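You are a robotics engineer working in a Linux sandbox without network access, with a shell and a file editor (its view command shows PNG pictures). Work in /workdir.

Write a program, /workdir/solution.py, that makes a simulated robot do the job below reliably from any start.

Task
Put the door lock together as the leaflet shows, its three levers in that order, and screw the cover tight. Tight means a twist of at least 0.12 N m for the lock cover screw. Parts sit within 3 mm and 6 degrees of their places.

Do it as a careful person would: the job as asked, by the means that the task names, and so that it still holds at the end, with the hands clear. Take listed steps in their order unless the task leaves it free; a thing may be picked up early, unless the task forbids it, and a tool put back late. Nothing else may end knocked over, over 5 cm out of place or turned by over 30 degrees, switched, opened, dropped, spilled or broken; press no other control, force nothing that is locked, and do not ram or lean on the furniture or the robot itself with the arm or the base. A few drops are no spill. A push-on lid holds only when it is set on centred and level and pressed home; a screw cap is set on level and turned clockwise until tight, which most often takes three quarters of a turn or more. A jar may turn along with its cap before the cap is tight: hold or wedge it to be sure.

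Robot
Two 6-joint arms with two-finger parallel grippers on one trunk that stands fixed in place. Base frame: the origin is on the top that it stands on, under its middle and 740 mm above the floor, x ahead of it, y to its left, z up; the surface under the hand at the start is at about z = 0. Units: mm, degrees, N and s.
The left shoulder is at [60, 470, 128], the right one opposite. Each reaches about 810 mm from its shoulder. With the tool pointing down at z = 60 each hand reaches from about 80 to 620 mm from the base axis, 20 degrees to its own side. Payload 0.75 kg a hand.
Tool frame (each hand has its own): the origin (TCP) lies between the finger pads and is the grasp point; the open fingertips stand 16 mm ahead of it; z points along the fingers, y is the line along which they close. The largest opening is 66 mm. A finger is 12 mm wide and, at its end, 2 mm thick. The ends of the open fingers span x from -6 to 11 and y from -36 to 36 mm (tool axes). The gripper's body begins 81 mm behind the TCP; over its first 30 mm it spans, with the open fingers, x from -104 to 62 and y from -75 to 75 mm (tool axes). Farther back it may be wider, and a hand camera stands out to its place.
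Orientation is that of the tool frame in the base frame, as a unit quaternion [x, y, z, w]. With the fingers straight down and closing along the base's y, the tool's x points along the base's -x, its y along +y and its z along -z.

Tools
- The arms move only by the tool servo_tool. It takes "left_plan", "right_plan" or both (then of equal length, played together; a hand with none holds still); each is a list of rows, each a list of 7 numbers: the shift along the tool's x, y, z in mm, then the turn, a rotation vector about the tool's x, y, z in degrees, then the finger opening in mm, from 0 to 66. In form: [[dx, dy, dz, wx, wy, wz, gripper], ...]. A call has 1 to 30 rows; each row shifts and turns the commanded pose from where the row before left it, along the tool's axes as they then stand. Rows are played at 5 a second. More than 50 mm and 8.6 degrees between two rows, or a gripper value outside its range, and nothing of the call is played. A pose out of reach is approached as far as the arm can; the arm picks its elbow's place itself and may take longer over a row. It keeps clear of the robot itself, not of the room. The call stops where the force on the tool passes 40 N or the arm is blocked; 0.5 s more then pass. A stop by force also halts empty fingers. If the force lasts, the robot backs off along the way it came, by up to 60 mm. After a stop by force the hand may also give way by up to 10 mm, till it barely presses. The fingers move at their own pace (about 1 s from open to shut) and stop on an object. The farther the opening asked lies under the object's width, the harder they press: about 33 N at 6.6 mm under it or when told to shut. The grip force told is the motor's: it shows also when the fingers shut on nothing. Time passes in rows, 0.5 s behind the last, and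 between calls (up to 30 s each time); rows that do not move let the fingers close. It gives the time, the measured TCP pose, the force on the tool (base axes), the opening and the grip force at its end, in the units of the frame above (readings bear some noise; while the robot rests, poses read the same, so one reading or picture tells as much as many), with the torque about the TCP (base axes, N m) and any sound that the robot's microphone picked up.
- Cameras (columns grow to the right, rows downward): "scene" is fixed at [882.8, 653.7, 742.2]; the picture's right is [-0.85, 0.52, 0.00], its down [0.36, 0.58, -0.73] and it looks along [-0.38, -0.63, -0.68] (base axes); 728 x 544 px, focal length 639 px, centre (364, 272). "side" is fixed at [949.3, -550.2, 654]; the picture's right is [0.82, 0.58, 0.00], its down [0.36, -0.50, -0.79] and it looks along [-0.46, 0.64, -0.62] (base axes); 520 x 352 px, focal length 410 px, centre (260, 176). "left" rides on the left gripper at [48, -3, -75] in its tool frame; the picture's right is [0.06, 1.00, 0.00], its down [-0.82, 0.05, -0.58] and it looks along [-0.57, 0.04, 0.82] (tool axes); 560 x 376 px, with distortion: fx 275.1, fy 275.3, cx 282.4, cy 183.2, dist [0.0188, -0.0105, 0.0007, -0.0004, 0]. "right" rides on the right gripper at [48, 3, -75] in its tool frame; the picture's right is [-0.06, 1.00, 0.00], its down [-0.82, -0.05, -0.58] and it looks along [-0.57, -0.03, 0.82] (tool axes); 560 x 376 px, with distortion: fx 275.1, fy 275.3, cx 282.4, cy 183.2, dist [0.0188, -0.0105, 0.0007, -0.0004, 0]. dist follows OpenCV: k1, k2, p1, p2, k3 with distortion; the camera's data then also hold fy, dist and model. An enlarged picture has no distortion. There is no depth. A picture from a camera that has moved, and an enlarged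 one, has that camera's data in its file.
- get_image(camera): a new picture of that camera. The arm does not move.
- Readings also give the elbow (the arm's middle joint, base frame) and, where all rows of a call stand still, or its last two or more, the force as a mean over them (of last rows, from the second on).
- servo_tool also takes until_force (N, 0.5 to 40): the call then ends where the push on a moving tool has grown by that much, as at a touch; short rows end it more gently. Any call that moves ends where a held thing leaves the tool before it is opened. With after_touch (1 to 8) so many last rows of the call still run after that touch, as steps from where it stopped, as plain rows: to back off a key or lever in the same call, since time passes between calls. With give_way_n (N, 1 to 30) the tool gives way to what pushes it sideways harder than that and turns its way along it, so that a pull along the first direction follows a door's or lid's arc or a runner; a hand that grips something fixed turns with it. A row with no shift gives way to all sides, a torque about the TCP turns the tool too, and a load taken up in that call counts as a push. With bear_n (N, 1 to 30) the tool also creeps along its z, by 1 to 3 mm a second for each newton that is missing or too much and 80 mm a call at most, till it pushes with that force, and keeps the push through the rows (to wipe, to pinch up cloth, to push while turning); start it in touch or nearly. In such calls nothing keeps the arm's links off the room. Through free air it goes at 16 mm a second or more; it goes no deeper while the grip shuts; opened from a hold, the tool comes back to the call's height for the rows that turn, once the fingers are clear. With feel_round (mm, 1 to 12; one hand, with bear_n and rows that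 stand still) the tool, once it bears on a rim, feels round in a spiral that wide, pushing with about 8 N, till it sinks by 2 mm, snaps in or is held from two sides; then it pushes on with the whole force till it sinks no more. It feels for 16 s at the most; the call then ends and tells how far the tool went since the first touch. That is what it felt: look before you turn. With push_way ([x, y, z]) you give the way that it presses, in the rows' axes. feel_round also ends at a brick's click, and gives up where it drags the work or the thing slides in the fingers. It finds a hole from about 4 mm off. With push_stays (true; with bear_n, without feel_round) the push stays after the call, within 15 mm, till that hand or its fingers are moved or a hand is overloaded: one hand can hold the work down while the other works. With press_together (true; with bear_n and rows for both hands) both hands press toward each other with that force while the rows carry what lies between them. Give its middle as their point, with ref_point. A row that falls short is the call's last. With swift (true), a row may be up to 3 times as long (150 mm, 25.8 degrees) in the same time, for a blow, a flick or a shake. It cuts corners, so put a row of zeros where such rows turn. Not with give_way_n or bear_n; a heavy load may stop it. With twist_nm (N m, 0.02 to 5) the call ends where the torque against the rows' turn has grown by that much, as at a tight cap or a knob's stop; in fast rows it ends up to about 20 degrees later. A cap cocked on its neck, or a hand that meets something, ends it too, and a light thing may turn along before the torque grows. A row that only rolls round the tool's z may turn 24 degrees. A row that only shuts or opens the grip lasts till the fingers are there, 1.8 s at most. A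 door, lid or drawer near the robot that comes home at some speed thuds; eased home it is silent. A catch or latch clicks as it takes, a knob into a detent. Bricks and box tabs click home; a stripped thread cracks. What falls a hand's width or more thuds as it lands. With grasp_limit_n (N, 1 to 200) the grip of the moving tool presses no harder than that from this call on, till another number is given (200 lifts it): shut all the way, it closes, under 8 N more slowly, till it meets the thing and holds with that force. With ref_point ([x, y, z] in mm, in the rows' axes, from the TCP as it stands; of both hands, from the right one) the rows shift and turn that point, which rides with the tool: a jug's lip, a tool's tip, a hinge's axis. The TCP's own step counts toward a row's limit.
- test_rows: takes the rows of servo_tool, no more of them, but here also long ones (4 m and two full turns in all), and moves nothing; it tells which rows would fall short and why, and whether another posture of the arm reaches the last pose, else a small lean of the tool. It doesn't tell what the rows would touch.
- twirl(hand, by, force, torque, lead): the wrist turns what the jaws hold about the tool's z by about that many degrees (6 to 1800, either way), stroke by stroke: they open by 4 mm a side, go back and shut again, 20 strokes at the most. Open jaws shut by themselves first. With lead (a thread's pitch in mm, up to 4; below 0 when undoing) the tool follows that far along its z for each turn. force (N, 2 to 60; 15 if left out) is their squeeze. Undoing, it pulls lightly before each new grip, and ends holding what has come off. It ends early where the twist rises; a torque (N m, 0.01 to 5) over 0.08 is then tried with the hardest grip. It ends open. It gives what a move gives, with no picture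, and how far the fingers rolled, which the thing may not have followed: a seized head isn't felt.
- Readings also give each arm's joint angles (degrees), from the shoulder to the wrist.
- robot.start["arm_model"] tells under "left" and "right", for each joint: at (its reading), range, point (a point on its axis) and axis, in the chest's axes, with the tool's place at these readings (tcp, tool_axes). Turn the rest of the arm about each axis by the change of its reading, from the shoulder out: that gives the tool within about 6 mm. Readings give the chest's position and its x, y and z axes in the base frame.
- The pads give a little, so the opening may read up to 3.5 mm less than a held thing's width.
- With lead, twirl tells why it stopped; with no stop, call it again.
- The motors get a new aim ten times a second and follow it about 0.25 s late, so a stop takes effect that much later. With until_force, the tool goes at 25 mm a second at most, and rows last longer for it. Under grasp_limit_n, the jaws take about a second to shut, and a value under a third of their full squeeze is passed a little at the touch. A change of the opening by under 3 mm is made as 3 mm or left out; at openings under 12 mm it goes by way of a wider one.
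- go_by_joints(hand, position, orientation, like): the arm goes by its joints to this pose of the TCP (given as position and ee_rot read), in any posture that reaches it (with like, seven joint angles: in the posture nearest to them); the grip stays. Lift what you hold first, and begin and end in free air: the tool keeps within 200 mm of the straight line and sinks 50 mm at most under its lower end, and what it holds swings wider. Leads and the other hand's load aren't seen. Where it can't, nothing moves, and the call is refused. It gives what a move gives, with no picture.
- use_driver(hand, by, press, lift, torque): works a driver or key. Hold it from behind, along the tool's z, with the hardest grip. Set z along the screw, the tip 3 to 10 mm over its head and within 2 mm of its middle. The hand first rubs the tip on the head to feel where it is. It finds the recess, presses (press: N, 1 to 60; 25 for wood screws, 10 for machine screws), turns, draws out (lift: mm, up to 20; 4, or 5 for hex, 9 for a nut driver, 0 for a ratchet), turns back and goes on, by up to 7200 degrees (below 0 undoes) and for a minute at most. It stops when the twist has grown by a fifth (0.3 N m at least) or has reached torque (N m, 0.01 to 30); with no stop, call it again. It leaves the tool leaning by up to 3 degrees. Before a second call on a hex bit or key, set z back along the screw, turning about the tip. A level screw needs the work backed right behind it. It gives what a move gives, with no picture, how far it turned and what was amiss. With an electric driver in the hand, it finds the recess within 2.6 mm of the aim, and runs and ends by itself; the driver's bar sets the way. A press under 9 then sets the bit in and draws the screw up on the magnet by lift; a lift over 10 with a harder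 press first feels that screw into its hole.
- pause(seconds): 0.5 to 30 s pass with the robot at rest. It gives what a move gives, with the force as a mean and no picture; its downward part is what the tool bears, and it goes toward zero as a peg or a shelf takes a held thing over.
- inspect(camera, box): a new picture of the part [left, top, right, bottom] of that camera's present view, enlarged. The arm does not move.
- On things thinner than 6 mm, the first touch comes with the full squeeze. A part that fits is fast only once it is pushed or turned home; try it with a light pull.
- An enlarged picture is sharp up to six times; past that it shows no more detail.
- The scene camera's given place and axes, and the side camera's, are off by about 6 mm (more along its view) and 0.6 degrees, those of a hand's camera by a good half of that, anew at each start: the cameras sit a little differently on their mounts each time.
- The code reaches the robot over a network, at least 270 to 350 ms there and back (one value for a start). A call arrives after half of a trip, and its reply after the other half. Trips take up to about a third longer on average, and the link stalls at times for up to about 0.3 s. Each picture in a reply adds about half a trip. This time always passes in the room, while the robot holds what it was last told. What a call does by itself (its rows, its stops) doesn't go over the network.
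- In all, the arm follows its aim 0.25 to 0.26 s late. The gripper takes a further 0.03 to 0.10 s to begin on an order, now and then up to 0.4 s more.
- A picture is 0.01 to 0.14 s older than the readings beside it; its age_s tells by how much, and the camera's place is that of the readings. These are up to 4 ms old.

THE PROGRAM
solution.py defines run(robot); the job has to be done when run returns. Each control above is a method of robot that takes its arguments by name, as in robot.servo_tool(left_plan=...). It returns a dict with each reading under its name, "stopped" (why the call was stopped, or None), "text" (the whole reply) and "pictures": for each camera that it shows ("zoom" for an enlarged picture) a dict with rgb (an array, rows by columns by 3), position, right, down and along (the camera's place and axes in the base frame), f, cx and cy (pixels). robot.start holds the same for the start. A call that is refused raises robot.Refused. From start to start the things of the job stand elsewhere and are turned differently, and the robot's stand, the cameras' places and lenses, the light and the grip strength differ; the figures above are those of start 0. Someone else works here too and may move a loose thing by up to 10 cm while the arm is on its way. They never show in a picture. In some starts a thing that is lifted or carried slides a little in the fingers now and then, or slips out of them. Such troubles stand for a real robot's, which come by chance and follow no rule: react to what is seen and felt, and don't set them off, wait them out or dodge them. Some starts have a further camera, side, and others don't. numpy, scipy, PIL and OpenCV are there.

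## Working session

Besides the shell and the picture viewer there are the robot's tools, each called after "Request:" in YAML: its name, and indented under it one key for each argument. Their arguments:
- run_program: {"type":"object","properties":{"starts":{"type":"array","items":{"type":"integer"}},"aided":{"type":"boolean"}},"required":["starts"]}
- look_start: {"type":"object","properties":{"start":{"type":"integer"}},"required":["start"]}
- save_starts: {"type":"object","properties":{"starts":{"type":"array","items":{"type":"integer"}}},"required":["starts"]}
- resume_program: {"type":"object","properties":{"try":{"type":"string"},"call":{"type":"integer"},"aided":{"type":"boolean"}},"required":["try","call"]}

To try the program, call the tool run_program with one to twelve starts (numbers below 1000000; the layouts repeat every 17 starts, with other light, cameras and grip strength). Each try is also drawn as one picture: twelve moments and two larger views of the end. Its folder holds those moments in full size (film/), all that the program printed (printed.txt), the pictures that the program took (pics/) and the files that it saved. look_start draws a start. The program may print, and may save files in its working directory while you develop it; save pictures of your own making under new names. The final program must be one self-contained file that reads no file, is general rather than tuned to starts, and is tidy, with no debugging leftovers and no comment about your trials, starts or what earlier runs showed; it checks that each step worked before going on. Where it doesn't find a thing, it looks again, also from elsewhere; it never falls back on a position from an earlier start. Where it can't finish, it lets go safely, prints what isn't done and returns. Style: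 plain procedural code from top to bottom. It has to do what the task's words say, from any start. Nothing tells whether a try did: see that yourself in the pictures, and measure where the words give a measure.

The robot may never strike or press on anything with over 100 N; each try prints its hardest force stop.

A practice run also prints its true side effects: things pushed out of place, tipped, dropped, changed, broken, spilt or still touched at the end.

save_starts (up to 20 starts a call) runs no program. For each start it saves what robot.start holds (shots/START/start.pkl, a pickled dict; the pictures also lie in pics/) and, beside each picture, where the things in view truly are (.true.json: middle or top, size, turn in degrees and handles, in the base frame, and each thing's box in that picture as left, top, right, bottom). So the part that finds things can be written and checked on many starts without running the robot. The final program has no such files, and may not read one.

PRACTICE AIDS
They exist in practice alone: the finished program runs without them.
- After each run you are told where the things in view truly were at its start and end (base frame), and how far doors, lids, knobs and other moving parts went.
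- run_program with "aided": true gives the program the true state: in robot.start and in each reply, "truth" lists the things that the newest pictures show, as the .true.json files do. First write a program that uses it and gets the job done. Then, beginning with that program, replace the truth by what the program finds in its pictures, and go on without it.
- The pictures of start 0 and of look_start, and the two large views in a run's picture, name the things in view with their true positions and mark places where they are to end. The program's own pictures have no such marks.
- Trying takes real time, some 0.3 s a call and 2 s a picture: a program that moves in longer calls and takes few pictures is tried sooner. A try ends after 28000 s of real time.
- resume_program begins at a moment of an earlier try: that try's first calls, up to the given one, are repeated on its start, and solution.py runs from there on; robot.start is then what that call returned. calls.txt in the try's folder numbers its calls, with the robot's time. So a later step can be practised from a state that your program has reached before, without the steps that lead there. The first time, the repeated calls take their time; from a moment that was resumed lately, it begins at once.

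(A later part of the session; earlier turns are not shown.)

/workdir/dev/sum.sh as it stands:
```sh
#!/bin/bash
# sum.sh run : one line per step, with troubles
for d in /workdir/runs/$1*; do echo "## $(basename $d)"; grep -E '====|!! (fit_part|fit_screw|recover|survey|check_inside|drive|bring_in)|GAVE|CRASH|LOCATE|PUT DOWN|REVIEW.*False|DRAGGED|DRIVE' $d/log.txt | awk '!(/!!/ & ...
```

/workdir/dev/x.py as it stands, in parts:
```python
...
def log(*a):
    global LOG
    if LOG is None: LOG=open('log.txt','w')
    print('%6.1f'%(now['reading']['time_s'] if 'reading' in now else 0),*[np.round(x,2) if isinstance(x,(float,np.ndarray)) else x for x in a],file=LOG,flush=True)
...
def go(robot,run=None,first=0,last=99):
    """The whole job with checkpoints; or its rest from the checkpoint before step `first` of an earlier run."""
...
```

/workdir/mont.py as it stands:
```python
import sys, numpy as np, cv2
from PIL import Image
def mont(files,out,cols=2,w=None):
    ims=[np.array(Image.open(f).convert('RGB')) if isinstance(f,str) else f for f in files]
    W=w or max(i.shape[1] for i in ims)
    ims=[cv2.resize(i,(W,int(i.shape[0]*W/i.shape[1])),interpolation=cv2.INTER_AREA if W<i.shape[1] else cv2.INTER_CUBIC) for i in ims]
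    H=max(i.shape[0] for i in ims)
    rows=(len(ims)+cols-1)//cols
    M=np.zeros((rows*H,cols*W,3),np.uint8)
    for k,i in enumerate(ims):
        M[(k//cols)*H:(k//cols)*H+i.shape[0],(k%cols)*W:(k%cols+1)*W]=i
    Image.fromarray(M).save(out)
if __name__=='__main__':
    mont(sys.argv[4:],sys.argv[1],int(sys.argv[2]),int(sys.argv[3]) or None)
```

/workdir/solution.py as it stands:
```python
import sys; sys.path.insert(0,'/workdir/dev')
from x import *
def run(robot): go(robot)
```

```bash
cd /workdir; dev/sum.sh 028
```

```text
## 028_start0
0 =0 finding the parts|107 =1 latch|172 DRAGGED [370.65 -12.88 -90.25]|177 !! bring_in the latch is not where it was|182 LOCATE latch [ 329.57 -235.43 10.12]|229 =2 follower|272 =3 spring|321 =4 dead bolt|380 =5 brass lever|434 =6 blued lever|488 =7 copper lever|508 !! bring_in the right arm was stopped: stopped in row 1 (right han|515 !! bring_in the copper lever lies otherwise than it seemed|520 !! bring_in the right hand finds no grip on the copper lever|520 LOCATE copper lever [ 588.21 -272.84 12.98]|537 !! bring_in the right hand finds no grip on the copper lever|537 LOCATE copper lever [ 589.34 -271.71 13.1 ]|554 !! bring_in the right hand finds no grip on the copper lever|554 LOCATE copper lever [ 589.39 -271.58 13.11]|572 !! bring_in the right hand finds no grip on the copper lever|572 LOCATE copper lever [ 589.39 -271.57 13.11]|590 !! bring_in the right hand finds no grip on the copper lever|590 LOCATE copper lever [ 589.39 -271.57 13.12]|609 !! bring_in the right hand finds no grip on the copper lever|609 LOCATE copper lever [ 589.39 -271.58 13.11]|626 !! bring_in the right hand finds no grip on the copper lever|626 LOCATE copper lever [ 589.39 -271.58 13.1 ]|644 !! bring_in the right hand finds no grip on the copper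 lever|644 GAVE UP copper lever the right hand finds no grip on the copper le|644 =END None real 903 cpu 117|
## 028_start1
0 =0 finding the parts|74 =1 latch|123 DRAGGED [374.64 -51.9 93.1 ]|169 =2 follower|221 =3 spring|279 REVIEW spring False [ 1.75 -0.23 4.99 -0.46 -0.54 0.01]|326 REVIEW spring False [ 7.38 -0.72 6.26 -0.17 -1.64 -3.64]|372 =4 dead bolt|435 =5 brass lever|485 =6 blued lever|526 =7 copper lever|578 =8 checking the parts in the case|609 !! bring_in the fingers did not get hold of the copper lever|616 LOCATE follower [374.86 -47.1 27.95]|640 PUT DOWN follower [ 426.36 -423.67 12.21 -120. 105. ]|671 LOCATE follower [ 426.22 -423.28 13.34]|714 PUT DOWN follower [ 422.25 -431.3 2.91 60. 20. ]|744 LOCATE follower [ 422.24 -431.29 4.39]|790 !! bring_in the right hand finds no grip on the copper lever|802 LOCATE copper lever [405.32 -52.9 35.9 ]|934 !! bring_in the copper lever is not in the fingers as it should be|943 CRASH Traceback (most recent call last):|
## 028_start13
0 =0 finding the parts|84 =1 latch|131 DRAGGED [378.6 -23.77 -93.8 ]|217 =2 follower|243 PUT DOWN follower [ 406.33 -396.36 12.21 -30. 105. ]|262 LOCATE follower [ 409.17 -396.27 13.1 ]|295 PUT DOWN follower [ 412.25 -391.3 2.91 60. 20. ]|313 LOCATE follower [ 411.88 -391.13 3.1 ]|356 =3 spring|429 =4 dead bolt|446 !! bring_in the dead bolt is not where it was|451 LOCATE dead bolt [ 387.52 -249.82 14.43]|511 =5 brass lever|563 =6 blued lever|616 =7 copper lever|638 !! bring_in the right arm was stopped: stopped in row 2 (right han|643 LOCATE copper lever [ 563.95 -309.73 29.3 ]|690 =8 checking the parts in the case|702 =9 cover|752 DRAGGED [ 407.26 90.87 -105.14]|795 =10 first screw|935 !! bring_in the first screw does not go down into its seat|940 PUT DOWN first screw [ 425.03 497.1 1.76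 -120. 56. ]|989 !! bring_in the case is not where it was|992 PUT DOWN cover [560. 500. 0.5 0. 0. ]|1009 LOCATE case [408.87 88.73 0.38]|1013 LOCATE cover [560.2 500.1 0.64]|1075 LOCATE first screw [426.05 497.63 2.87]|1210 !! bring_in the first screw does not go down into its seat|1215 PUT DOWN first screw [418.5 505.61 1.76 15. 56. ]|1263 !! bring_in the case is not where it was|1266 PUT DOWN cover [560. 500. 0.5 0. 0. ]|1283 LOCATE case [407.45 93.3 -0.54]|1288 LOCATE cover [560.69 498.65 0.15]|1376 !! bring_in the case is not where it was|1379 PUT DOWN cover [560. 500. 0.5 0. 0. ]|1404 LOCATE case [420.13 88.24 -0.01]|1411 LOCATE cover [560.22 499.41 2.35]|1534 !! bring_in the cover does not go down into its seat|1538 PUT DOWN cover [560. 500. 0.5 0. 0. ]|1555 LOCATE cover [559.28 499.06 0.91]|1664 !! bring_in the case is not where it was|1667 PUT DOWN cover [560. 500. 0.5 0. 0. ]|1684 LOCATE case [414.65 104.04 -0.06]|1691 LOCATE cover [559.74 498.72 1.23]|1833 !! bring_in the cover does not go down into its seat|1836 PUT DOWN cover [560. 500. 0.5 0. 0. ]|1853 LOCATE cover [559.45 497.87 1.63]|1982 !! bring_in the cover does not go down into its seat|1985 PUT DOWN cover [560. 500. 0.5 0. 0. ]|2011 LOCATE cover [559.98 497.11 2.5 ]|2085 !! bring_in the case is not where it was|2085 GAVE UP first screw the case is not where it was|2088 PUT DOWN cover [560. 500. 0.5 90. 0. ]|2112 =END None real 4449 cpu 150|
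## 028_start2
0 =0 finding the parts|98 =1 latch|147 DRAGGED [373.08 -36.16 0.81]|294 !! bring_in the latch does not go down into its seat|298 PUT DOWN latch [ 424.83 -441.29 1.32 -105. 0. ]|323 LOCATE latch [ 426.42 -440.5 4.3 ]|464 !! bring_in the latch does not go down into its seat|467 PUT DOWN latch [ 424.83 -441.29 0.5 -105. 0. ]|494 LOCATE latch [ 424.95 -441.06 4.55]|627 !! bring_in the latch does not go down into its seat|630 PUT DOWN latch [ 417.5 -435.67 0.52 30. 0. ]|662 LOCATE latch [ 417.01 -434.87 3.82]|720 =2 follower|758 =3 spring|764 !! bring_in the right hand finds no grip on the spring|764 LOCATE spring [ 603.01 -123.74 8.57]|856 =4 dead bolt|899 =5 brass lever|957 =6 blued lever|1008 =7 copper lever|1071 =8 checking the parts in the case|1081 =9 cover|1147 DRAGGED [387.58 127.14 3.17]|1269 !! bring_in the cover does not go down into its seat|1272 PUT DOWN cover [420. 500. 0.5 45. 0. ]|1297 LOCATE cover [421.23 501.17 3.2 ]|1418 !! bring_in the cover does not go down into its seat|1421 PUT DOWN cover [420. 500. 0.5 0. 0. ]|1447 LOCATE cover [420.7 499.42 3.47]|1579 !! bring_in the cover does not go down into its seat|1582 PUT DOWN cover [420. 500. 0.5 0. 0. ]|1603 LOCATE cover [421.8 500.58 1.93]|1646 !! bring_in the case is not where it was|1649 PUT DOWN cover [420. 500. 0.5 0. 0. ]|1675 LOCATE case [420.72 150.49 -0.28]|1678 LOCATE cover [420.95 498.94 2.38]|1760 =10 first screw|1958 =11 second screw|1958 !! bring_in the left hand finds no grip on the second screw|1958 LOCATE second screw [399.53 200.29 18.85]|2035 !! bring_in the second screw is not where it was|2041 LOCATE second screw [394.59 203.81 22.32]|2086 !! bring_in the second screw is not where it was|2092 LOCATE second screw [394.19 204.34 22.55]|2155 !! bring_in the fingers did not get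 hold of the second screw|2203 PUT DOWN second screw [ 425.7 496.71 9.16 -112.9 110. ]|2223 LOCATE second screw [425.95 497.12 9.68]|2427 !! fit_screw the left arm was stopped: stopped in row 9 (left han|2431 =12 tightening the screws|2491 DRIVE first screw twist 0.33 [(2, 1, -0.8, 0.9, -1.1), (-2, -1, 0|2537 DRIVE second screw twist 0.31 [(-1, 5, 0.6, 0.4, -1.0), (-5, 9, 0|2567 =13 putting the driver back|2577 =END None real 4591 cpu 331|
## 028_start3
0 =0 finding the parts|139 =1 latch|189 DRAGGED [381.06 -59.75 -10.72]|247 =2 follower|293 =3 spring|349 =4 dead bolt|375 !! bring_in the fingers did not get hold of the dead bolt|422 =5 brass lever|479 =6 blued lever|541 =7 copper lever|563 !! bring_in the right arm was stopped: stopped in row 2 (right han|568 LOCATE copper lever [ 556.65 -326.95 27.73]|583 !! bring_in the fingers did not get hold of the copper lever|642 =8 checking the parts in the case|714 =9 cover|792 DRAGGED [369.11 104.43 2.86]|825 !! bring_in the case is not where it was|828 PUT DOWN cover [420. 500. 0.5 0. 0. ]|848 LOCATE case [368.26 105.07 0.47]|853 LOCATE cover [420.59 500.85 1.37]|902 !! bring_in the case is not where it was|905 PUT DOWN cover [420. 500. 0.5 0. 0. ]|923 LOCATE case [367.93 105.91 -0.14]|926 LOCATE cover [420.02 499.36 1.28]|1005 =10 first screw|1038 PUT DOWN first screw [415.2 495.2 2.47 135. 76. ]|1053 LOCATE first screw [412.49 494.96 2.78]|1262 =11 second screw|1291 PUT DOWN second screw [420. 493.21 2.47 180. 76. ]|1310 LOCATE second screw [418.92 494.07 3.05]|1325 !! bring_in the second screw is not where it was|1330 LOCATE second screw [419.78 493.08 3.59]|1539 =12 tightening the screws|1615 DRIVE first screw twist 0.34 [(-3, 0, 1.6, -0.1, -0.0), (-3, -1, |1676 DRIVE second screw twist 0.05 [(-1, 4, 1, 0.3, -0.1), (-2, 9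, 0.9|1727 DRIVE second screw twist 0.33 [(3, 0, -1, -1.8, 1.0), (-5, 6, -1,|1765 =13 putting the driver back|1774 =END None real 3675 cpu 159|
## 028_start4
0 =0 finding the parts|115 =1 latch|173 DRAGGED [388.11 -75.29 -12.55]|232 =2 follower|238 !! bring_in the right hand finds no grip on the follower|238 LOCATE follower [ 502.94 -177.99 8.64]|243 !! bring_in the right hand finds no grip on the follower|243 LOCATE follower [ 501.92 -178.15 8.36]|260 !! bring_in the right hand finds no grip on the follower|260 LOCATE follower [ 500.39 -179.32 8.29]|278 !! bring_in the right hand finds no grip on the follower|278 LOCATE follower [ 502.71 -177.84 8.31]|296 !! bring_in the right hand finds no grip on the follower|296 LOCATE follower [ 500.65 -178.73 8.1 ]|314 !! bring_in the right hand finds no grip on the follower|314 LOCATE follower [ 501.7 -178.12 8.22]|332 !! bring_in the right hand finds no grip on the follower|332 LOCATE follower [ 501.19 -179.19 8.27]|350 !! bring_in the right hand finds no grip on the follower|350 LOCATE follower [ 502.3 -177.63 8.32]|369 !! bring_in the right hand finds no grip on the follower|369 LOCATE follower [ 501.7 -178.19 8.2 ]|388 !! bring_in the right hand finds no grip on the follower|388 GAVE UP follower the right hand finds no grip on the follower|410 =END None real 628 cpu 173|
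## 028_start5
0 =0 finding the parts|128 =1 latch|181 DRAGGED [364.18 17.92 98.71]|194 !! fit_part the case is not where it was|199 LOCATE case [364.18 17.92 -0.06]|256 DRAGGED [342.67 19.16 93. ]|300 =2 follower|357 =3 spring|410 =4 dead bolt|480 =5 brass lever|530 =6 blued lever|577 =7 copper lever|657 =8 checking the parts in the case|675 =9 cover|711 DRAGGED [336.4 77.73 92.03]|730 !! bring_in the left arm was stopped: stopped in row 6 (left hand)|735 LOCATE cover [602.98 432.3 45.05]|778 =10 first screw|809 !! bring_in the fingers did not get hold of the first screw|827 !! bring_in the first screw lies otherwise than it seemed|871 !! bring_in the fingers did not get hold of the first screw|908 !! bring_in the first screw lies otherwise than it seemed|927 !! bring_in the first screw is not where it was|933 LOCATE first screw [468.48 260.33 6.3 ]|962 !! bring_in the fingers did not get hold of the first screw|986 !! bring_in the first screw lies otherwise than it seemed|1048 !! bring_in the fingers did not get hold of the first screw|1053 !! bring_in the left hand finds no grip on the first screw|1088 LOCATE first screw [470.53 260.5 3.57]|1121 !! bring_in the fingers did not get hold of the first screw|1121 GAVE UP first screw the fingers did not get hold of the first scr|1132 =END None real 1648 cpu 278|
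## 028_start6
0 =0 finding the parts|87 =1 latch|137 DRAGGED [430.59 31.89 124.82]|178 DRAGGED [367.88 18.88 88.14]|208 DRAGGED [337.5 -16.38 88.15]|220 !! bring_in the latch is not where it was|225 LOCATE latch [ 328.1 -244.37 9.06]|279 =2 follower|328 =3 spring|348 PUT DOWN spring [ 400. -360. 5.5 90. 0. ]|369 LOCATE spring [ 398.64 -360.43 6.9 ]|373 !! bring_in the right hand finds no grip on the spring|373 LOCATE spring [ 399.55 -358.27 -2.85]|384 !! bring_in the right hand finds no grip on the spring|384 LOCATE spring [ 399.28 -358.91 -1.57]|397 !! bring_in the right hand finds no grip on the spring|397 LOCATE spring [ 400.14 -356.98 -1.9 ]|470 =4 dead bolt|475 !! recover the right hand cannot reach that far|478 !! recover the right hand cannot reach that far|480 !! recover the right hand cannot reach that far|482 !! recover the right hand cannot reach that far|484 !! recover the right hand cannot reach that far|487 !! recover the right hand cannot reach that far|489 !! recover the right hand cannot reach that far|492 !! recover the right hand cannot reach that far|494 !! recover the right hand cannot reach that far|496 !! recover the right hand cannot reach that far|496 GAVE UP dead bolt the right hand cannot reach that far|499 !! recover the right hand cannot reach that far|501 !! recover the right hand cannot reach that far|503 !! recover the right hand cannot reach that far|506 !! recover the right hand cannot reach that far|506 =END the right hand cannot reach that far real 685 cpu 76|
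```

```bash
cd /workdir
cat > dev/w.sh <<'EOF'
#!/bin/bash
# w.sh run t0 t1 [drop-pattern] [width]: compact log between two times
awk -v a=$2 -v b=$3 '$1+0>=a && $1+0<=b' /workdir/runs/$1/log.txt | grep -v -E "search|saw |settle True|CHECK|${4:-zzzz}" | sed -e 's/np.float64//g; s/np.int64//g; s/  */ /g; s/\[ /[/g; s/ \]/]/g; s/\(\.[0-9]\)[0-9]*/\1/g; s/\.0\([], ]\)/\1/g; s/observe //; s/^ //; s/^\([0-9]*\)\.[0-9]/\1/' | cut -c1-${5:-130}
EOF
chmod +x dev/w.sh; dev/w.sh 028_start2 172 300 | head -50
```

```text
173 #32 latch right True 
173 #33 case right True 
173 at seat latch [-1.8 0.8 20.2 -0 -0.4 -0.2] ('TRUE', [-2.6, 0.6, 20.2], 'tilt', 2)
183 sink latch [0.3 -0 13 0 -0 -0.1] F [1.4 2.2 -1.8] ('TRUE', [-0.6, 0.6, 13.2], 'tilt', 2)
184 sink latch [-0.4 0.2 9.4 0.3 0.1 0.2] F [-0.1 0.1 -0.1] ('TRUE', [-0.6, 0.6, 9.2], 'tilt', 2)
185 sink latch [0.1 -0.1 5.2 0.1 0 0] F [1. 0. 0.7] ('TRUE', [-0.6, 0.6, 5.2], 'tilt', 2)
187 sink latch [0 -0.1 1.7 0.2 0 -0] F [0.4 0.6 0.2] ('TRUE', [-0.6, -0.4, 1.2], 'tilt', 2)
188 sink latch [0.4 -0.9 0.7 -0 -0 0] F [-2.4 -5.3 -1.1] ('TRUE', [0.4, -0.4, 0.2], 'tilt', 2)
189 sink latch [0.9 0 0.5 0.1 -0 -0.1] F [-2.5 -5.3 -1.2] ('TRUE', [0.4, 0.6, 0.2], 'tilt', 2)
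189 #34 latch right True 
189 #35 case right True 
189 at seat latch [1.5 0.2 1.4 0.1 -0.7 -0] ('TRUE', [0.4, 0.6, 0.2], 'tilt', 2)
192 #36 latch right True 
192 #37 case right True 
192 at seat latch [0.6 -0 19.2 -0 0 0] ('TRUE', [-0.6, -0.4, 17.2], 'tilt', 2)
203 sink latch [1 0.4 14.6 0.1 -0.2 0] F [3.6 5.3 -1.4] ('TRUE', [0.4, 0.6, 13.2], 'tilt', 2)
204 sink latch [0 0.1 10.8 0.1 -0.1 0] F [0.8 -0.2 -0.3] ('TRUE', [-0.6, 0.6, 9.2], 'tilt', 2)
205 sink latch [0.1 0 7.8 -0 0 0] F [-1.4 -4.2 0.4] ('TRUE', [-1.6, 0.6, 6.2], 'tilt', 2)
206 sink latch [0.3 0.1 5.5 0.2 0 -0.1] F [0.2 0.1 0.2] ('TRUE', [-0.6, 0.6, 4.2], 'tilt', 2)
207 sink latch [1 0.1 3.2 0.1 -0.1 -0.1] F [0.6 -0.4 -0.4] ('TRUE', [-0.6, 0.6, 1.2], 'tilt', 2)
209 sink latch [0.8 -0 1.6 0.1 -0.2 0.1] F [-0.9 0.6 2.8] ('TRUE', [-0.6, 0.6, 0.2], 'tilt', 2)
210 sink latch [0.2 -0.1 1.6 0.1 0.1 0.1] F [-2. -3.9 0.3] ('TRUE', [-0.6, -0.4, 0.2], 'tilt', 1)
211 sink latch [0.2 -0.1 1.6 0.1 0.1 0.1] F [-0.6 -3. 4.1] ('TRUE', [-0.6, -0.4, 0.2], 'tilt', 1)
212 sink latch [0.2 -0 1.4 0.1 0. 0.1] F [1.1 1.2 6.7] ('TRUE', [-0.6, 0.6, 0.2], 'tilt', 0)
213 sink latch [0.5 0.2 1.3 0.1 -0.1 0.1] F [0.6 -0.2 9.4] ('TRUE', [-0.6, 0.6, 0.2], 'tilt', 0)
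215 sink latch [0.5 0.3 1.2 0.2 -0.2 -0.] F [1.4 -0.9 7.5] ('TRUE', [-0.6, 0.6, 0.2], 'tilt', 0)
216 sink latch [0.5 0.3 1.2 0.2 -0.2 -0.] F [2.1 2.2 9.7] ('TRUE', [-0.6, 0.6, 0.2], 'tilt', 0)
217 sink latch [0.5 0.3 1.2 0.2 -0.2 -0.1] F [2.4 1.9 8.1] ('TRUE', [-0.6, 0.6, 0.2], 'tilt', 0)
217 #38 latch right True 
217 #39 case right True 
217 at seat latch [0.8 0.4 1.6 0.1 -1.1 -0] ('TRUE', [-0.6, 0.6, 0.2], 'tilt', 0)
220 #40 latch right True 
220 #41 case right True 
220 at seat latch [-1.2 -0.5 21.2 0.1 0.1 0.2] ('TRUE', [-2.6, -0.4, 19.2], 'tilt', 1)
230 sink latch [-0.7 -1 11.7 0.1 0.1 -0] F [1.6 0.7 0.6] ('TRUE', [-2.6, -1.4, 9.2], 'tilt', 1)
231 sink latch [0.2 0.2 9.9 0.2 -0.2 0] F [-1.9 -4.3 -0.6] ('TRUE', [-1.6, 0.6, 8.2], 'tilt', 1)
232 sink latch [0.4 0.5 9.8 0.3 -0.2 0.2] F [-0.6 -0.8 1.1] ('TRUE', [-1.6, 0.6, 8.2], 'tilt', 1)
233 sink latch [0.5 -0.8 5.2 0.3 0 -0.1] F [2.4 0.8 0.3] ('TRUE', [-1.6, -0.4, 3.2], 'tilt', 2)
234 sink latch [0.5 -0.5 3.1 0.1 0 -0.1] F [-2.5 -4.5 -0.8] ('TRUE', [-1.6, -0.4, 1.2], 'tilt', 1)
236 sink latch [0.9 0 1.6 0.3 -0.3 -0.1] F [2.6 3. 9.] ('TRUE', [-0.6, 0.6, 0.2], 'tilt', 0)
237 sink latch [0.6 -0.3 1.6 0.2 -0.2 -0.] F [-2.7 -3.6 0.3] ('TRUE', [-1.6, -0.4, 0.2], 'tilt', 0)
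238 sink latch [0.6 0.1 1.7 0 0 0] F [-2.6 -6.6 1.2] ('TRUE', [-1.6, 0.6, 0.2], 'tilt', 0)
239 sink latch [0.6 0.3 1.5 0.3 -0.1 0.] F [2.4 1.5 9.9] ('TRUE', [-1.6, 0.6, 0.2], 'tilt', 0)
240 sink latch [0.6 0.3 1.5 0.3 -0.1 -0.1] F [0.7 -0.5 8.9] ('TRUE', [-1.6, 0.6, 0.2], 'tilt', 0)
242 sink latch [0.7 0.4 1.5 0.4 -0.2 -0.1] F [1.4 2.6 10.9] ('TRUE', [-1.6, 0.6, 0.2], 'tilt', 0)
243 sink latch [0.7 0.4 1.5 0.6 -0.2 -0.1] F [2.1 1.4 11.8] ('TRUE', [-1.6, 0.6, 0.2], 'tilt', 0)
244 sink latch [0.6 0.3 1.5 0.7 -0.3 -0.1] F [2.5 2.7 10.] ('TRUE', [-1.6, 0.6, 0.2], 'tilt', 0)
244 #42 latch right True 
244 #43 case right True 
244 at seat latch [0.9 0.4 1.8 0.6 -0.9 -0] ('TRUE', [-1.6, 0.6, 0.2], 'tilt', 0)
```

```bash
cd /workdir && dev/w.sh 028_start2 1175 1270 "True $" 100 | grep -v sink | head -20;  dev/w.sh 028_start2 1175 1200 "True $" 100 | grep sink | head -8; echo; dev/w.sh 028_start3 815 826 "zz" 100; echo;  dev/w.sh 028_start13 795 992 "True $" 110 | awk '!/sink/ || NR%4==0' | head -50
```

```text
1175 at seat cover [2.1 -2.1 10.9 -0.1 -0 0] ('TRUE', [-2, 0.1, 7.2], 'tilt', 1)
1192 at seat cover [2 -0.7 9.7 -3.6 0.1 -0.5] ('TRUE', [-3.9, 1.2, 5.2], 'tilt', 4)
1194 at seat cover [-1.3 1.3 11.3 0.2 -0.7 0.7] ('TRUE', [-5.9, 2.3, 6.2], 'tilt', 0)
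1213 at seat cover [-0.2 -1.4 10 -3.6 0.6 0.3] ('TRUE', [-5, 0.3, 5.2], 'tilt', 4)
1216 at seat cover [-0.3 1.3 10.6 0.1 -0.6 0.2] ('TRUE', [-4.8, 3.3, 6.2], 'tilt', 0)
1232 at seat cover [0.6 0.5 10.1 -1 -0.5 -0.4] ('TRUE', [-2.9, 2.2, 5.2], 'tilt', 1)
1234 at seat cover [0.6 0.7 10.1 -0.3 -0.4 -0.1] ('TRUE', [-2.9, 2.2, 6.2], 'tilt', 0)
1250 at seat cover [0.9 0.5 9.8 -0.5 -0.4 0] ('TRUE', [-2.9, 1.2, 6.2], 'tilt', 1)
1252 at seat cover [0.4 -3.1 10 -0.1 -0.5 0.1] ('TRUE', [-2.9, 1.2, 6.2], 'tilt', 0)
1269 at seat cover [1.2 -0.2 9.4 -0.6 -0.5 0.3] ('TRUE', [-3.8, 4.2, 5.2], 'tilt', 1)
1269 !! bring_in the cover does not go down into its seat
1269 !! fit_part the cover does not go down into its seat
1183 sink cover [-0.2 -0.2 7.6 -0.2 0 -0] F [4.4 -3.2 7.6] ('TRUE', [-3.9, 1.2, 5.2], 'tilt', 4)
1184 sink cover [-0.1 -0.1 7.3 -0.2 -0 -0] F [3.1 -3.1 10.1] ('TRUE', [-3.9, 1.2, 5.2], 'tilt', 4)
1185 sink cover [-0.1 -0.1 7.3 -0.3 -0.1 -0.] F [2.6 -2.8 9.7] ('TRUE', [-3.9, 1.2, 5.2], 'tilt', 4)
1187 sink cover [-0.1 -0.2 7.3 -0.5 -0.1 0.] F [3.4 -2.3 12.2] ('TRUE', [-3.9, 1.2, 5.2], 'tilt', 4)
1188 sink cover [-0 -0.1 7.3 -0.5 -0.2 -0.] F [2.7 -1.1 12.6] ('TRUE', [-3.9, 1.2, 5.2], 'tilt', 4)
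1189 sink cover [-0 -0.2 7.3 -0.5 -0.2 -0.] F [0.4 1.9 12.2] ('TRUE', [-3.9, 1.2, 5.2], 'tilt', 4)
1190 sink cover [-0 -0.2 7.3 -0.5 -0.2 -0.] F [-0.1 -0.8 12.] ('TRUE', [-3.9, 1.2, 5.2], 'tilt', 4)
1192 sink cover [-0 -0.2 7.3 -0.5 -0.2 -0.] F [2.2 -3.2 12.1] ('TRUE', [-3.9, 1.2, 5.2], 'tilt', 4)

815 #159 cover left True 
815 seat_plan cover cost 0 drop 0 lean 9
825 #160 cover left True 
825 #161 case left False share 0.8 len 50
825 !! look_at_seat the case is not where it was
825 !! bring_in the case is not where it was
825 !! fit_part the case is not where it was

795 REVIEW cover True [0.6 0.1 -0.3 -0.3 0.3 0.1]
795 ==== 10 fitting the first screw real 1136
795 best_grip left first screw ((3.3), (897), 24) lean 36 [-0. -0.4 11.2]
817 grasp left [408.4 292.8 13.3] F [0.8 -1.6 6.9] M [-0 0 0.] w 8 33.1 None
819 seat_plan first screw cost 1.7 drop 0 lean 42
828 #165 case left False share 0.4 len 1133
828 #170 first screw side False share 0.5 len 46
828 #172 first screw right False share 0 len 0
828 at seat first screw [3.6 -2 21.2 0.5 -0.2 0.3] ('TRUE', [2.9, -1.5, 22], 'tilt', 0)
833 #179 first screw side False share 0.5 len 44
833 #181 first screw right False share 0 len 0
833 at seat first screw [-0.9 -1.5 10.9 0.3 -0.1 -0.8] ('TRUE', [-0.8, 0.6, 12], 'tilt', 0)
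843 sink first screw [0.2 0.9 4.7 0.5 0.1 -0.1] F [0.7 -2.6 9.4] ('TRUE', [0.6, 3.1, 6], 'tilt', 0)
848 sink first screw [0 0.9 4.6 1 0.1 -0.1] F [1.3 -3.8 11.2] ('TRUE', [0.6, 3.1, 6], 'tilt', 2)
848 #188 first screw side False share 0.5 len 43
848 #190 first screw right False share 0 len 0
848 at seat first screw [-0.1 1.1 4.7 1.4 0.6 -0] ('TRUE', [0.6, 3.1, 6], 'tilt', 2)
852 #197 first screw side False share 0.5 len 40
852 #199 first screw right False share 0 len 0
852 at seat first screw [-0.2 0.6 10.2 0.1 -0.6 0.7] ('TRUE', [-0.3, 2.8, 11], 'tilt', 1)
863 sink first screw [-0.1 0.4 5.2 0.2 0 0.1] F [-4.5 6.1 2.2] ('TRUE', [-0.1, 1.8, 6], 'tilt', 1)
868 sink first screw [0.1 1.1 5.2 1. 0.1 -0.2] F [1.3 -3.9 11.8] ('TRUE', [0.6, 3.1, 6], 'tilt', 2)
871 #206 first screw side False share 0.5 len 43
871 #208 first screw right False share 0 len 0
871 at seat first screw [0 1.1 4.5 1.5 0.5 -0.3] ('TRUE', [0.6, 3.1, 6], 'tilt', 2)
875 #215 first screw side False share 0.5 len 42
875 #217 first screw right False share 0 len 0
875 at seat first screw [1.2 -0.1 11.1 0.1 -0.6 0.4] ('TRUE', [1.1, 1.1, 12], 'tilt', 1)
888 sink first screw [0.1 0.8 5.1 0.5 0.2 -0] F [0.7 -1.9 9.8] ('TRUE', [-0.1, 1.8, 6], 'tilt', 1)
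893 sink first screw [-0.1 0.8 5.1 1 0.2 -0] F [1.8 -4.9 11.3] ('TRUE', [-0.3, 2.8, 6], 'tilt', 2)
893 #224 first screw side False share 0.5 len 42
893 #226 first screw right False share 0 len 0
893 at seat first screw [-0.2 0.6 4.5 1.2 0.7 0] ('TRUE', [-0.3, 2.8, 6], 'tilt', 2)
897 #233 first screw side False share 0.6 len 38
897 #235 first screw right False share 0 len 0
897 at seat first screw [0.3 -0.8 11.5 0.5 -0.6 0] ('TRUE', [0.4, -0.1, 11], 'tilt', 1)
905 sink first screw [0.1 0.5 3.6 0.4 0.2 -0.1] F [0.9 -3.8 8.7] ('TRUE', [-0.1, 1.8, 3], 'tilt', 1)
910 sink first screw [-0 0.7 3.7 1 0.2 -0.2] F [1.3 -3.6 10.4] ('TRUE', [-0.1, 1.8, 3], 'tilt', 1)
913 #242 first screw side False share 0.5 len 19
913 #244 first screw right False share 0 len 0
913 at seat first screw [-0.5 -0.4 1.9 0.3 0.4 0] ('TRUE', [-0.1, 1.8, 3], 'tilt', 2)
918 #251 first screw side False share 0.6 len 40
918 #253 first screw right False share 0 len 0
918 at seat first screw [0.3 -0.5 9.8 0.3 -0 0.] ('TRUE', [0.2, 0.9, 11], 'tilt', 1)
930 sink first screw [-0.2 1.3 4.9 0.9 0.4 -0.3] F [1.3 -4.2 12.1] ('TRUE', [-0.3, 2.8, 6], 'tilt', 2)
935 sink first screw [-0.6 0.1 4.7 1.2 0.4 -0.1] F [1.6 -1.9 7.1] ('TRUE', [-1, 1.6, 5], 'tilt', 2)
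935 #257 cover scene False share 0.4 len 2685
935 #258 first screw scene False share 0.4 len 184
935 #259 cover side False share 0.3 len 1289
935 #260 first screw side False share 0.2 len 11
```

```bash
cd /workdir && dev/w.sh 028_start2 1160 1195 "sink" 100; dev/w.sh 028_start13 828 834 "sink" 100 | tail -12;  dev/w.sh 028_start13 935 990 "sink" 100 | tail -22
```

```text
1163 grasp left [596.6 263.3 18.3] F [-4.1 1.2 -0.5] M [-0 -0 0] w 20.9 21 None
1165 #213 cover left True 
1165 seat_plan cover cost 0.2 drop 0 lean 19
1172 #214 cover left True 
1172 #215 case left True 
1172 at seat cover [-0.7 0.4 18.7 5.9 2.2 -7.7] ('TRUE', [-0.9, 1.1, 17.2], 'tilt', 6)
1175 #216 cover left True 
1175 #217 case left True 
1175 at seat cover [2.1 -2.1 10.9 -0.1 -0 0] ('TRUE', [-2, 0.1, 7.2], 'tilt', 1)
1192 #218 cover left True 
1192 #219 case left True 
1192 at seat cover [2 -0.7 9.7 -3.6 0.1 -0.5] ('TRUE', [-3.9, 1.2, 5.2], 'tilt', 4)
1194 #220 cover left True 
1194 #221 case left True 
1194 at seat cover [-1.3 1.3 11.3 0.2 -0.7 0.7] ('TRUE', [-5.9, 2.3, 6.2], 'tilt', 0)
828 #172 first screw right False share 0 len 0
828 at seat first screw [3.6 -2 21.2 0.5 -0.2 0.3] ('TRUE', [2.9, -1.5, 22], 'tilt', 0)
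833 #173 first screw left True 
833 #174 case left True 
833 #175 cover left True 
833 #176 cover scene True 
833 #177 first screw scene True 
833 #178 cover side True 
833 #179 first screw side False share 0.5 len 44
833 #180 cover right True 
833 #181 first screw right False share 0 len 0
833 at seat first screw [-0.9 -1.5 10.9 0.3 -0.1 -0.8] ('TRUE', [-0.8, 0.6, 12], 'tilt', 0)
935 #259 cover side False share 0.3 len 1289
935 #260 first screw side False share 0.2 len 11
935 #261 cover right False share 0.2 len 1911
935 #262 first screw right False share 0 len 0
935 at seat first screw [-0.7 0.9 4.6 1.6 0.8 -0.3] ('TRUE', [-1, 1.6, 5], 'tilt', 2)
935 !! bring_in the first screw does not go down into its seat
935 !! fit_part the first screw does not go down into its seat
935 !! fit_screw the first screw does not go down into its seat
940 put_plan first screw cost 3.5 [425 497.1 1.7 -120. 56.]
940 PUT DOWN first screw [425 497.1 1.7 -120. 56.]
965 best_grip left cover ((0.0), (1220), 37) lean 1 [2. 2. 5.]
976 #263 cover left True 
979 #264 cover left True 
985 grasp left [412.1 87.7 53.2] F [3.4 -3.2 -0.1] M [-0 0 0.1] w 21.7 33.1 None
987 #265 cover left True 
987 seat_plan cover cost 0 drop 0 lean 0
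989 #266 cover left True 
989 #267 case left False share 0 len 0
989 !! look_at_seat the case is not where it was
989 !! bring_in the case is not where it was
989 !! fit_part the case is not where it was
989 !! fit_screw the case is not where it was
```

```bash
cd /workdir && python mont.py m1.png 3 520 runs/028_start2/v{215,217,221}.jpg runs/028_start13/v{173,175,177,178,181,258}.jpg
```

```text
(no output)
```

View /workdir/m1.png

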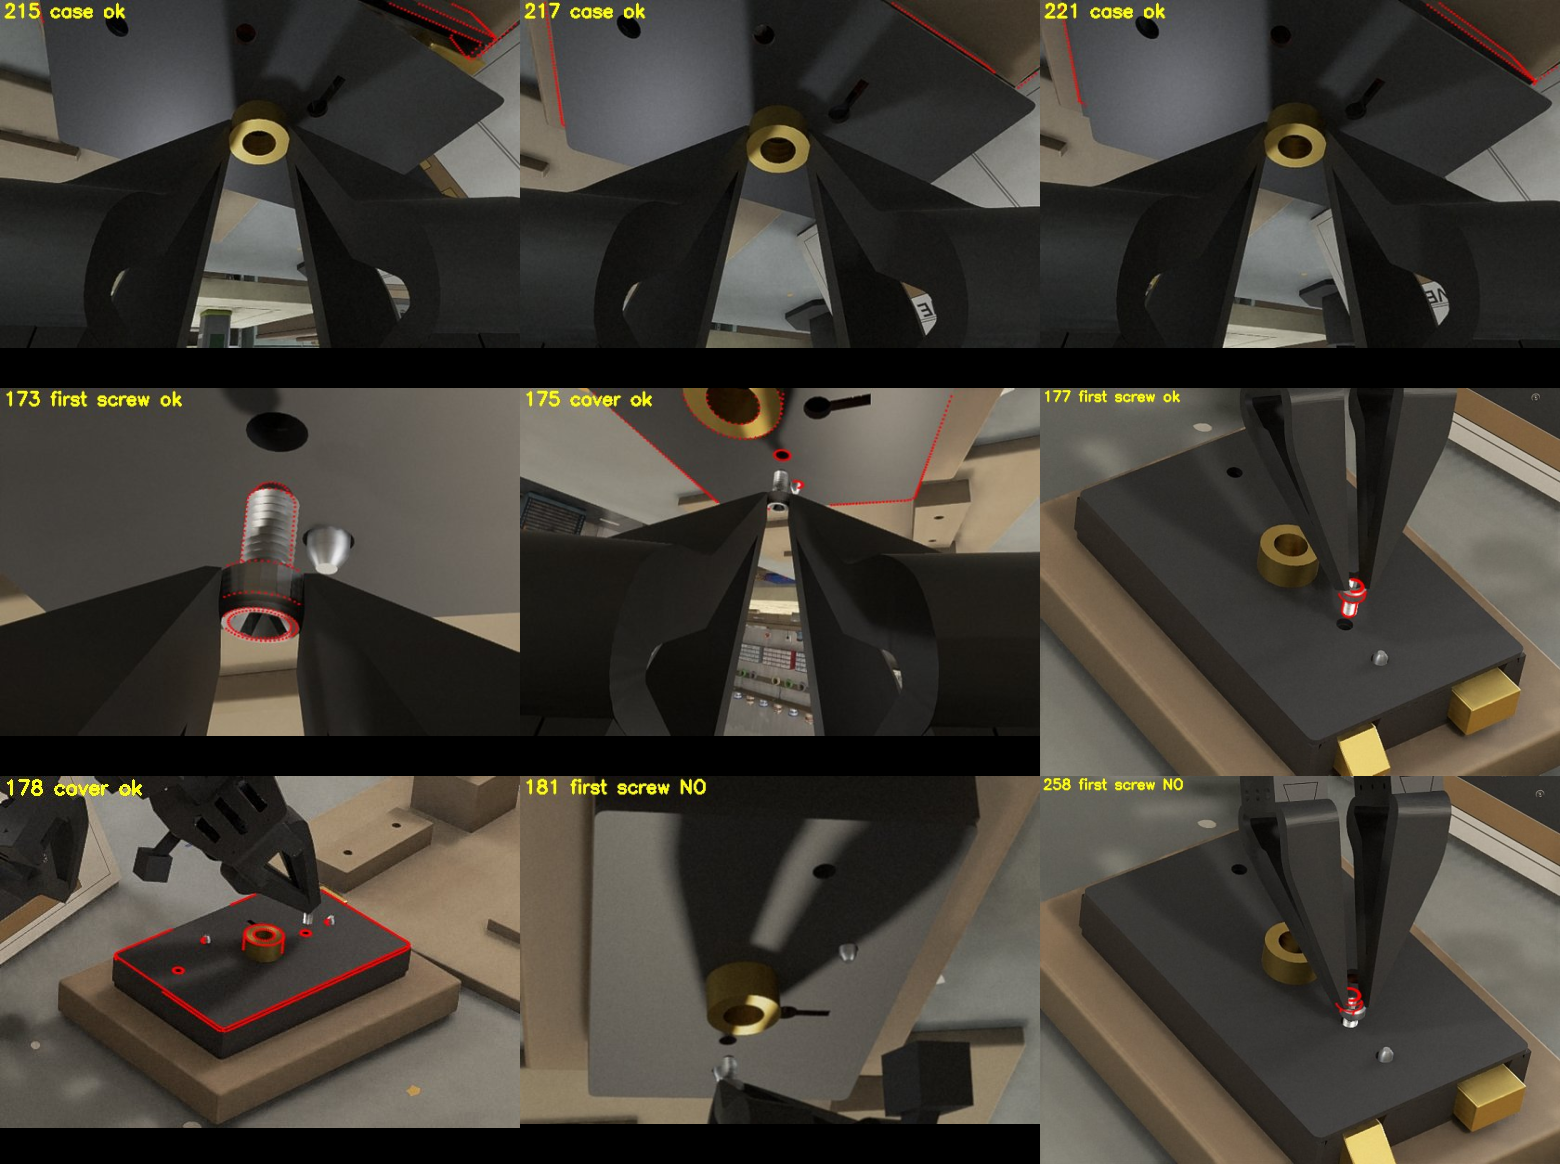

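```bash
cd /workdir; ls; wc -c src/*
```

```text
__pycache__
case_ba.pkl
dev
leaf.py
m1.png
m2.png
m3.png
mont.py
pics
plotlay.py
runs
shots
solution.py
src
start0
  2014 src/10_geometry.py
  4866 src/20_solids.py
 10139 src/30_models.py
  8598 src/40_fit.py
  6892 src/45_search.py
  6049 src/50_belief.py
  6267 src/60_arm.py
  6388 src/70_look.py
  6490 src/72_find.py
  5034 src/75_paths.py
  3167 src/78_locate.py
  7391 src/80_grips.py
  4041 src/82_pick.py
  4715 src/83_regrasp.py
  4492 src/84_seat.py
  6431 src/86_case.py
  4677 src/88_drive.py
  5954 src/90_run.py
103605 total
```

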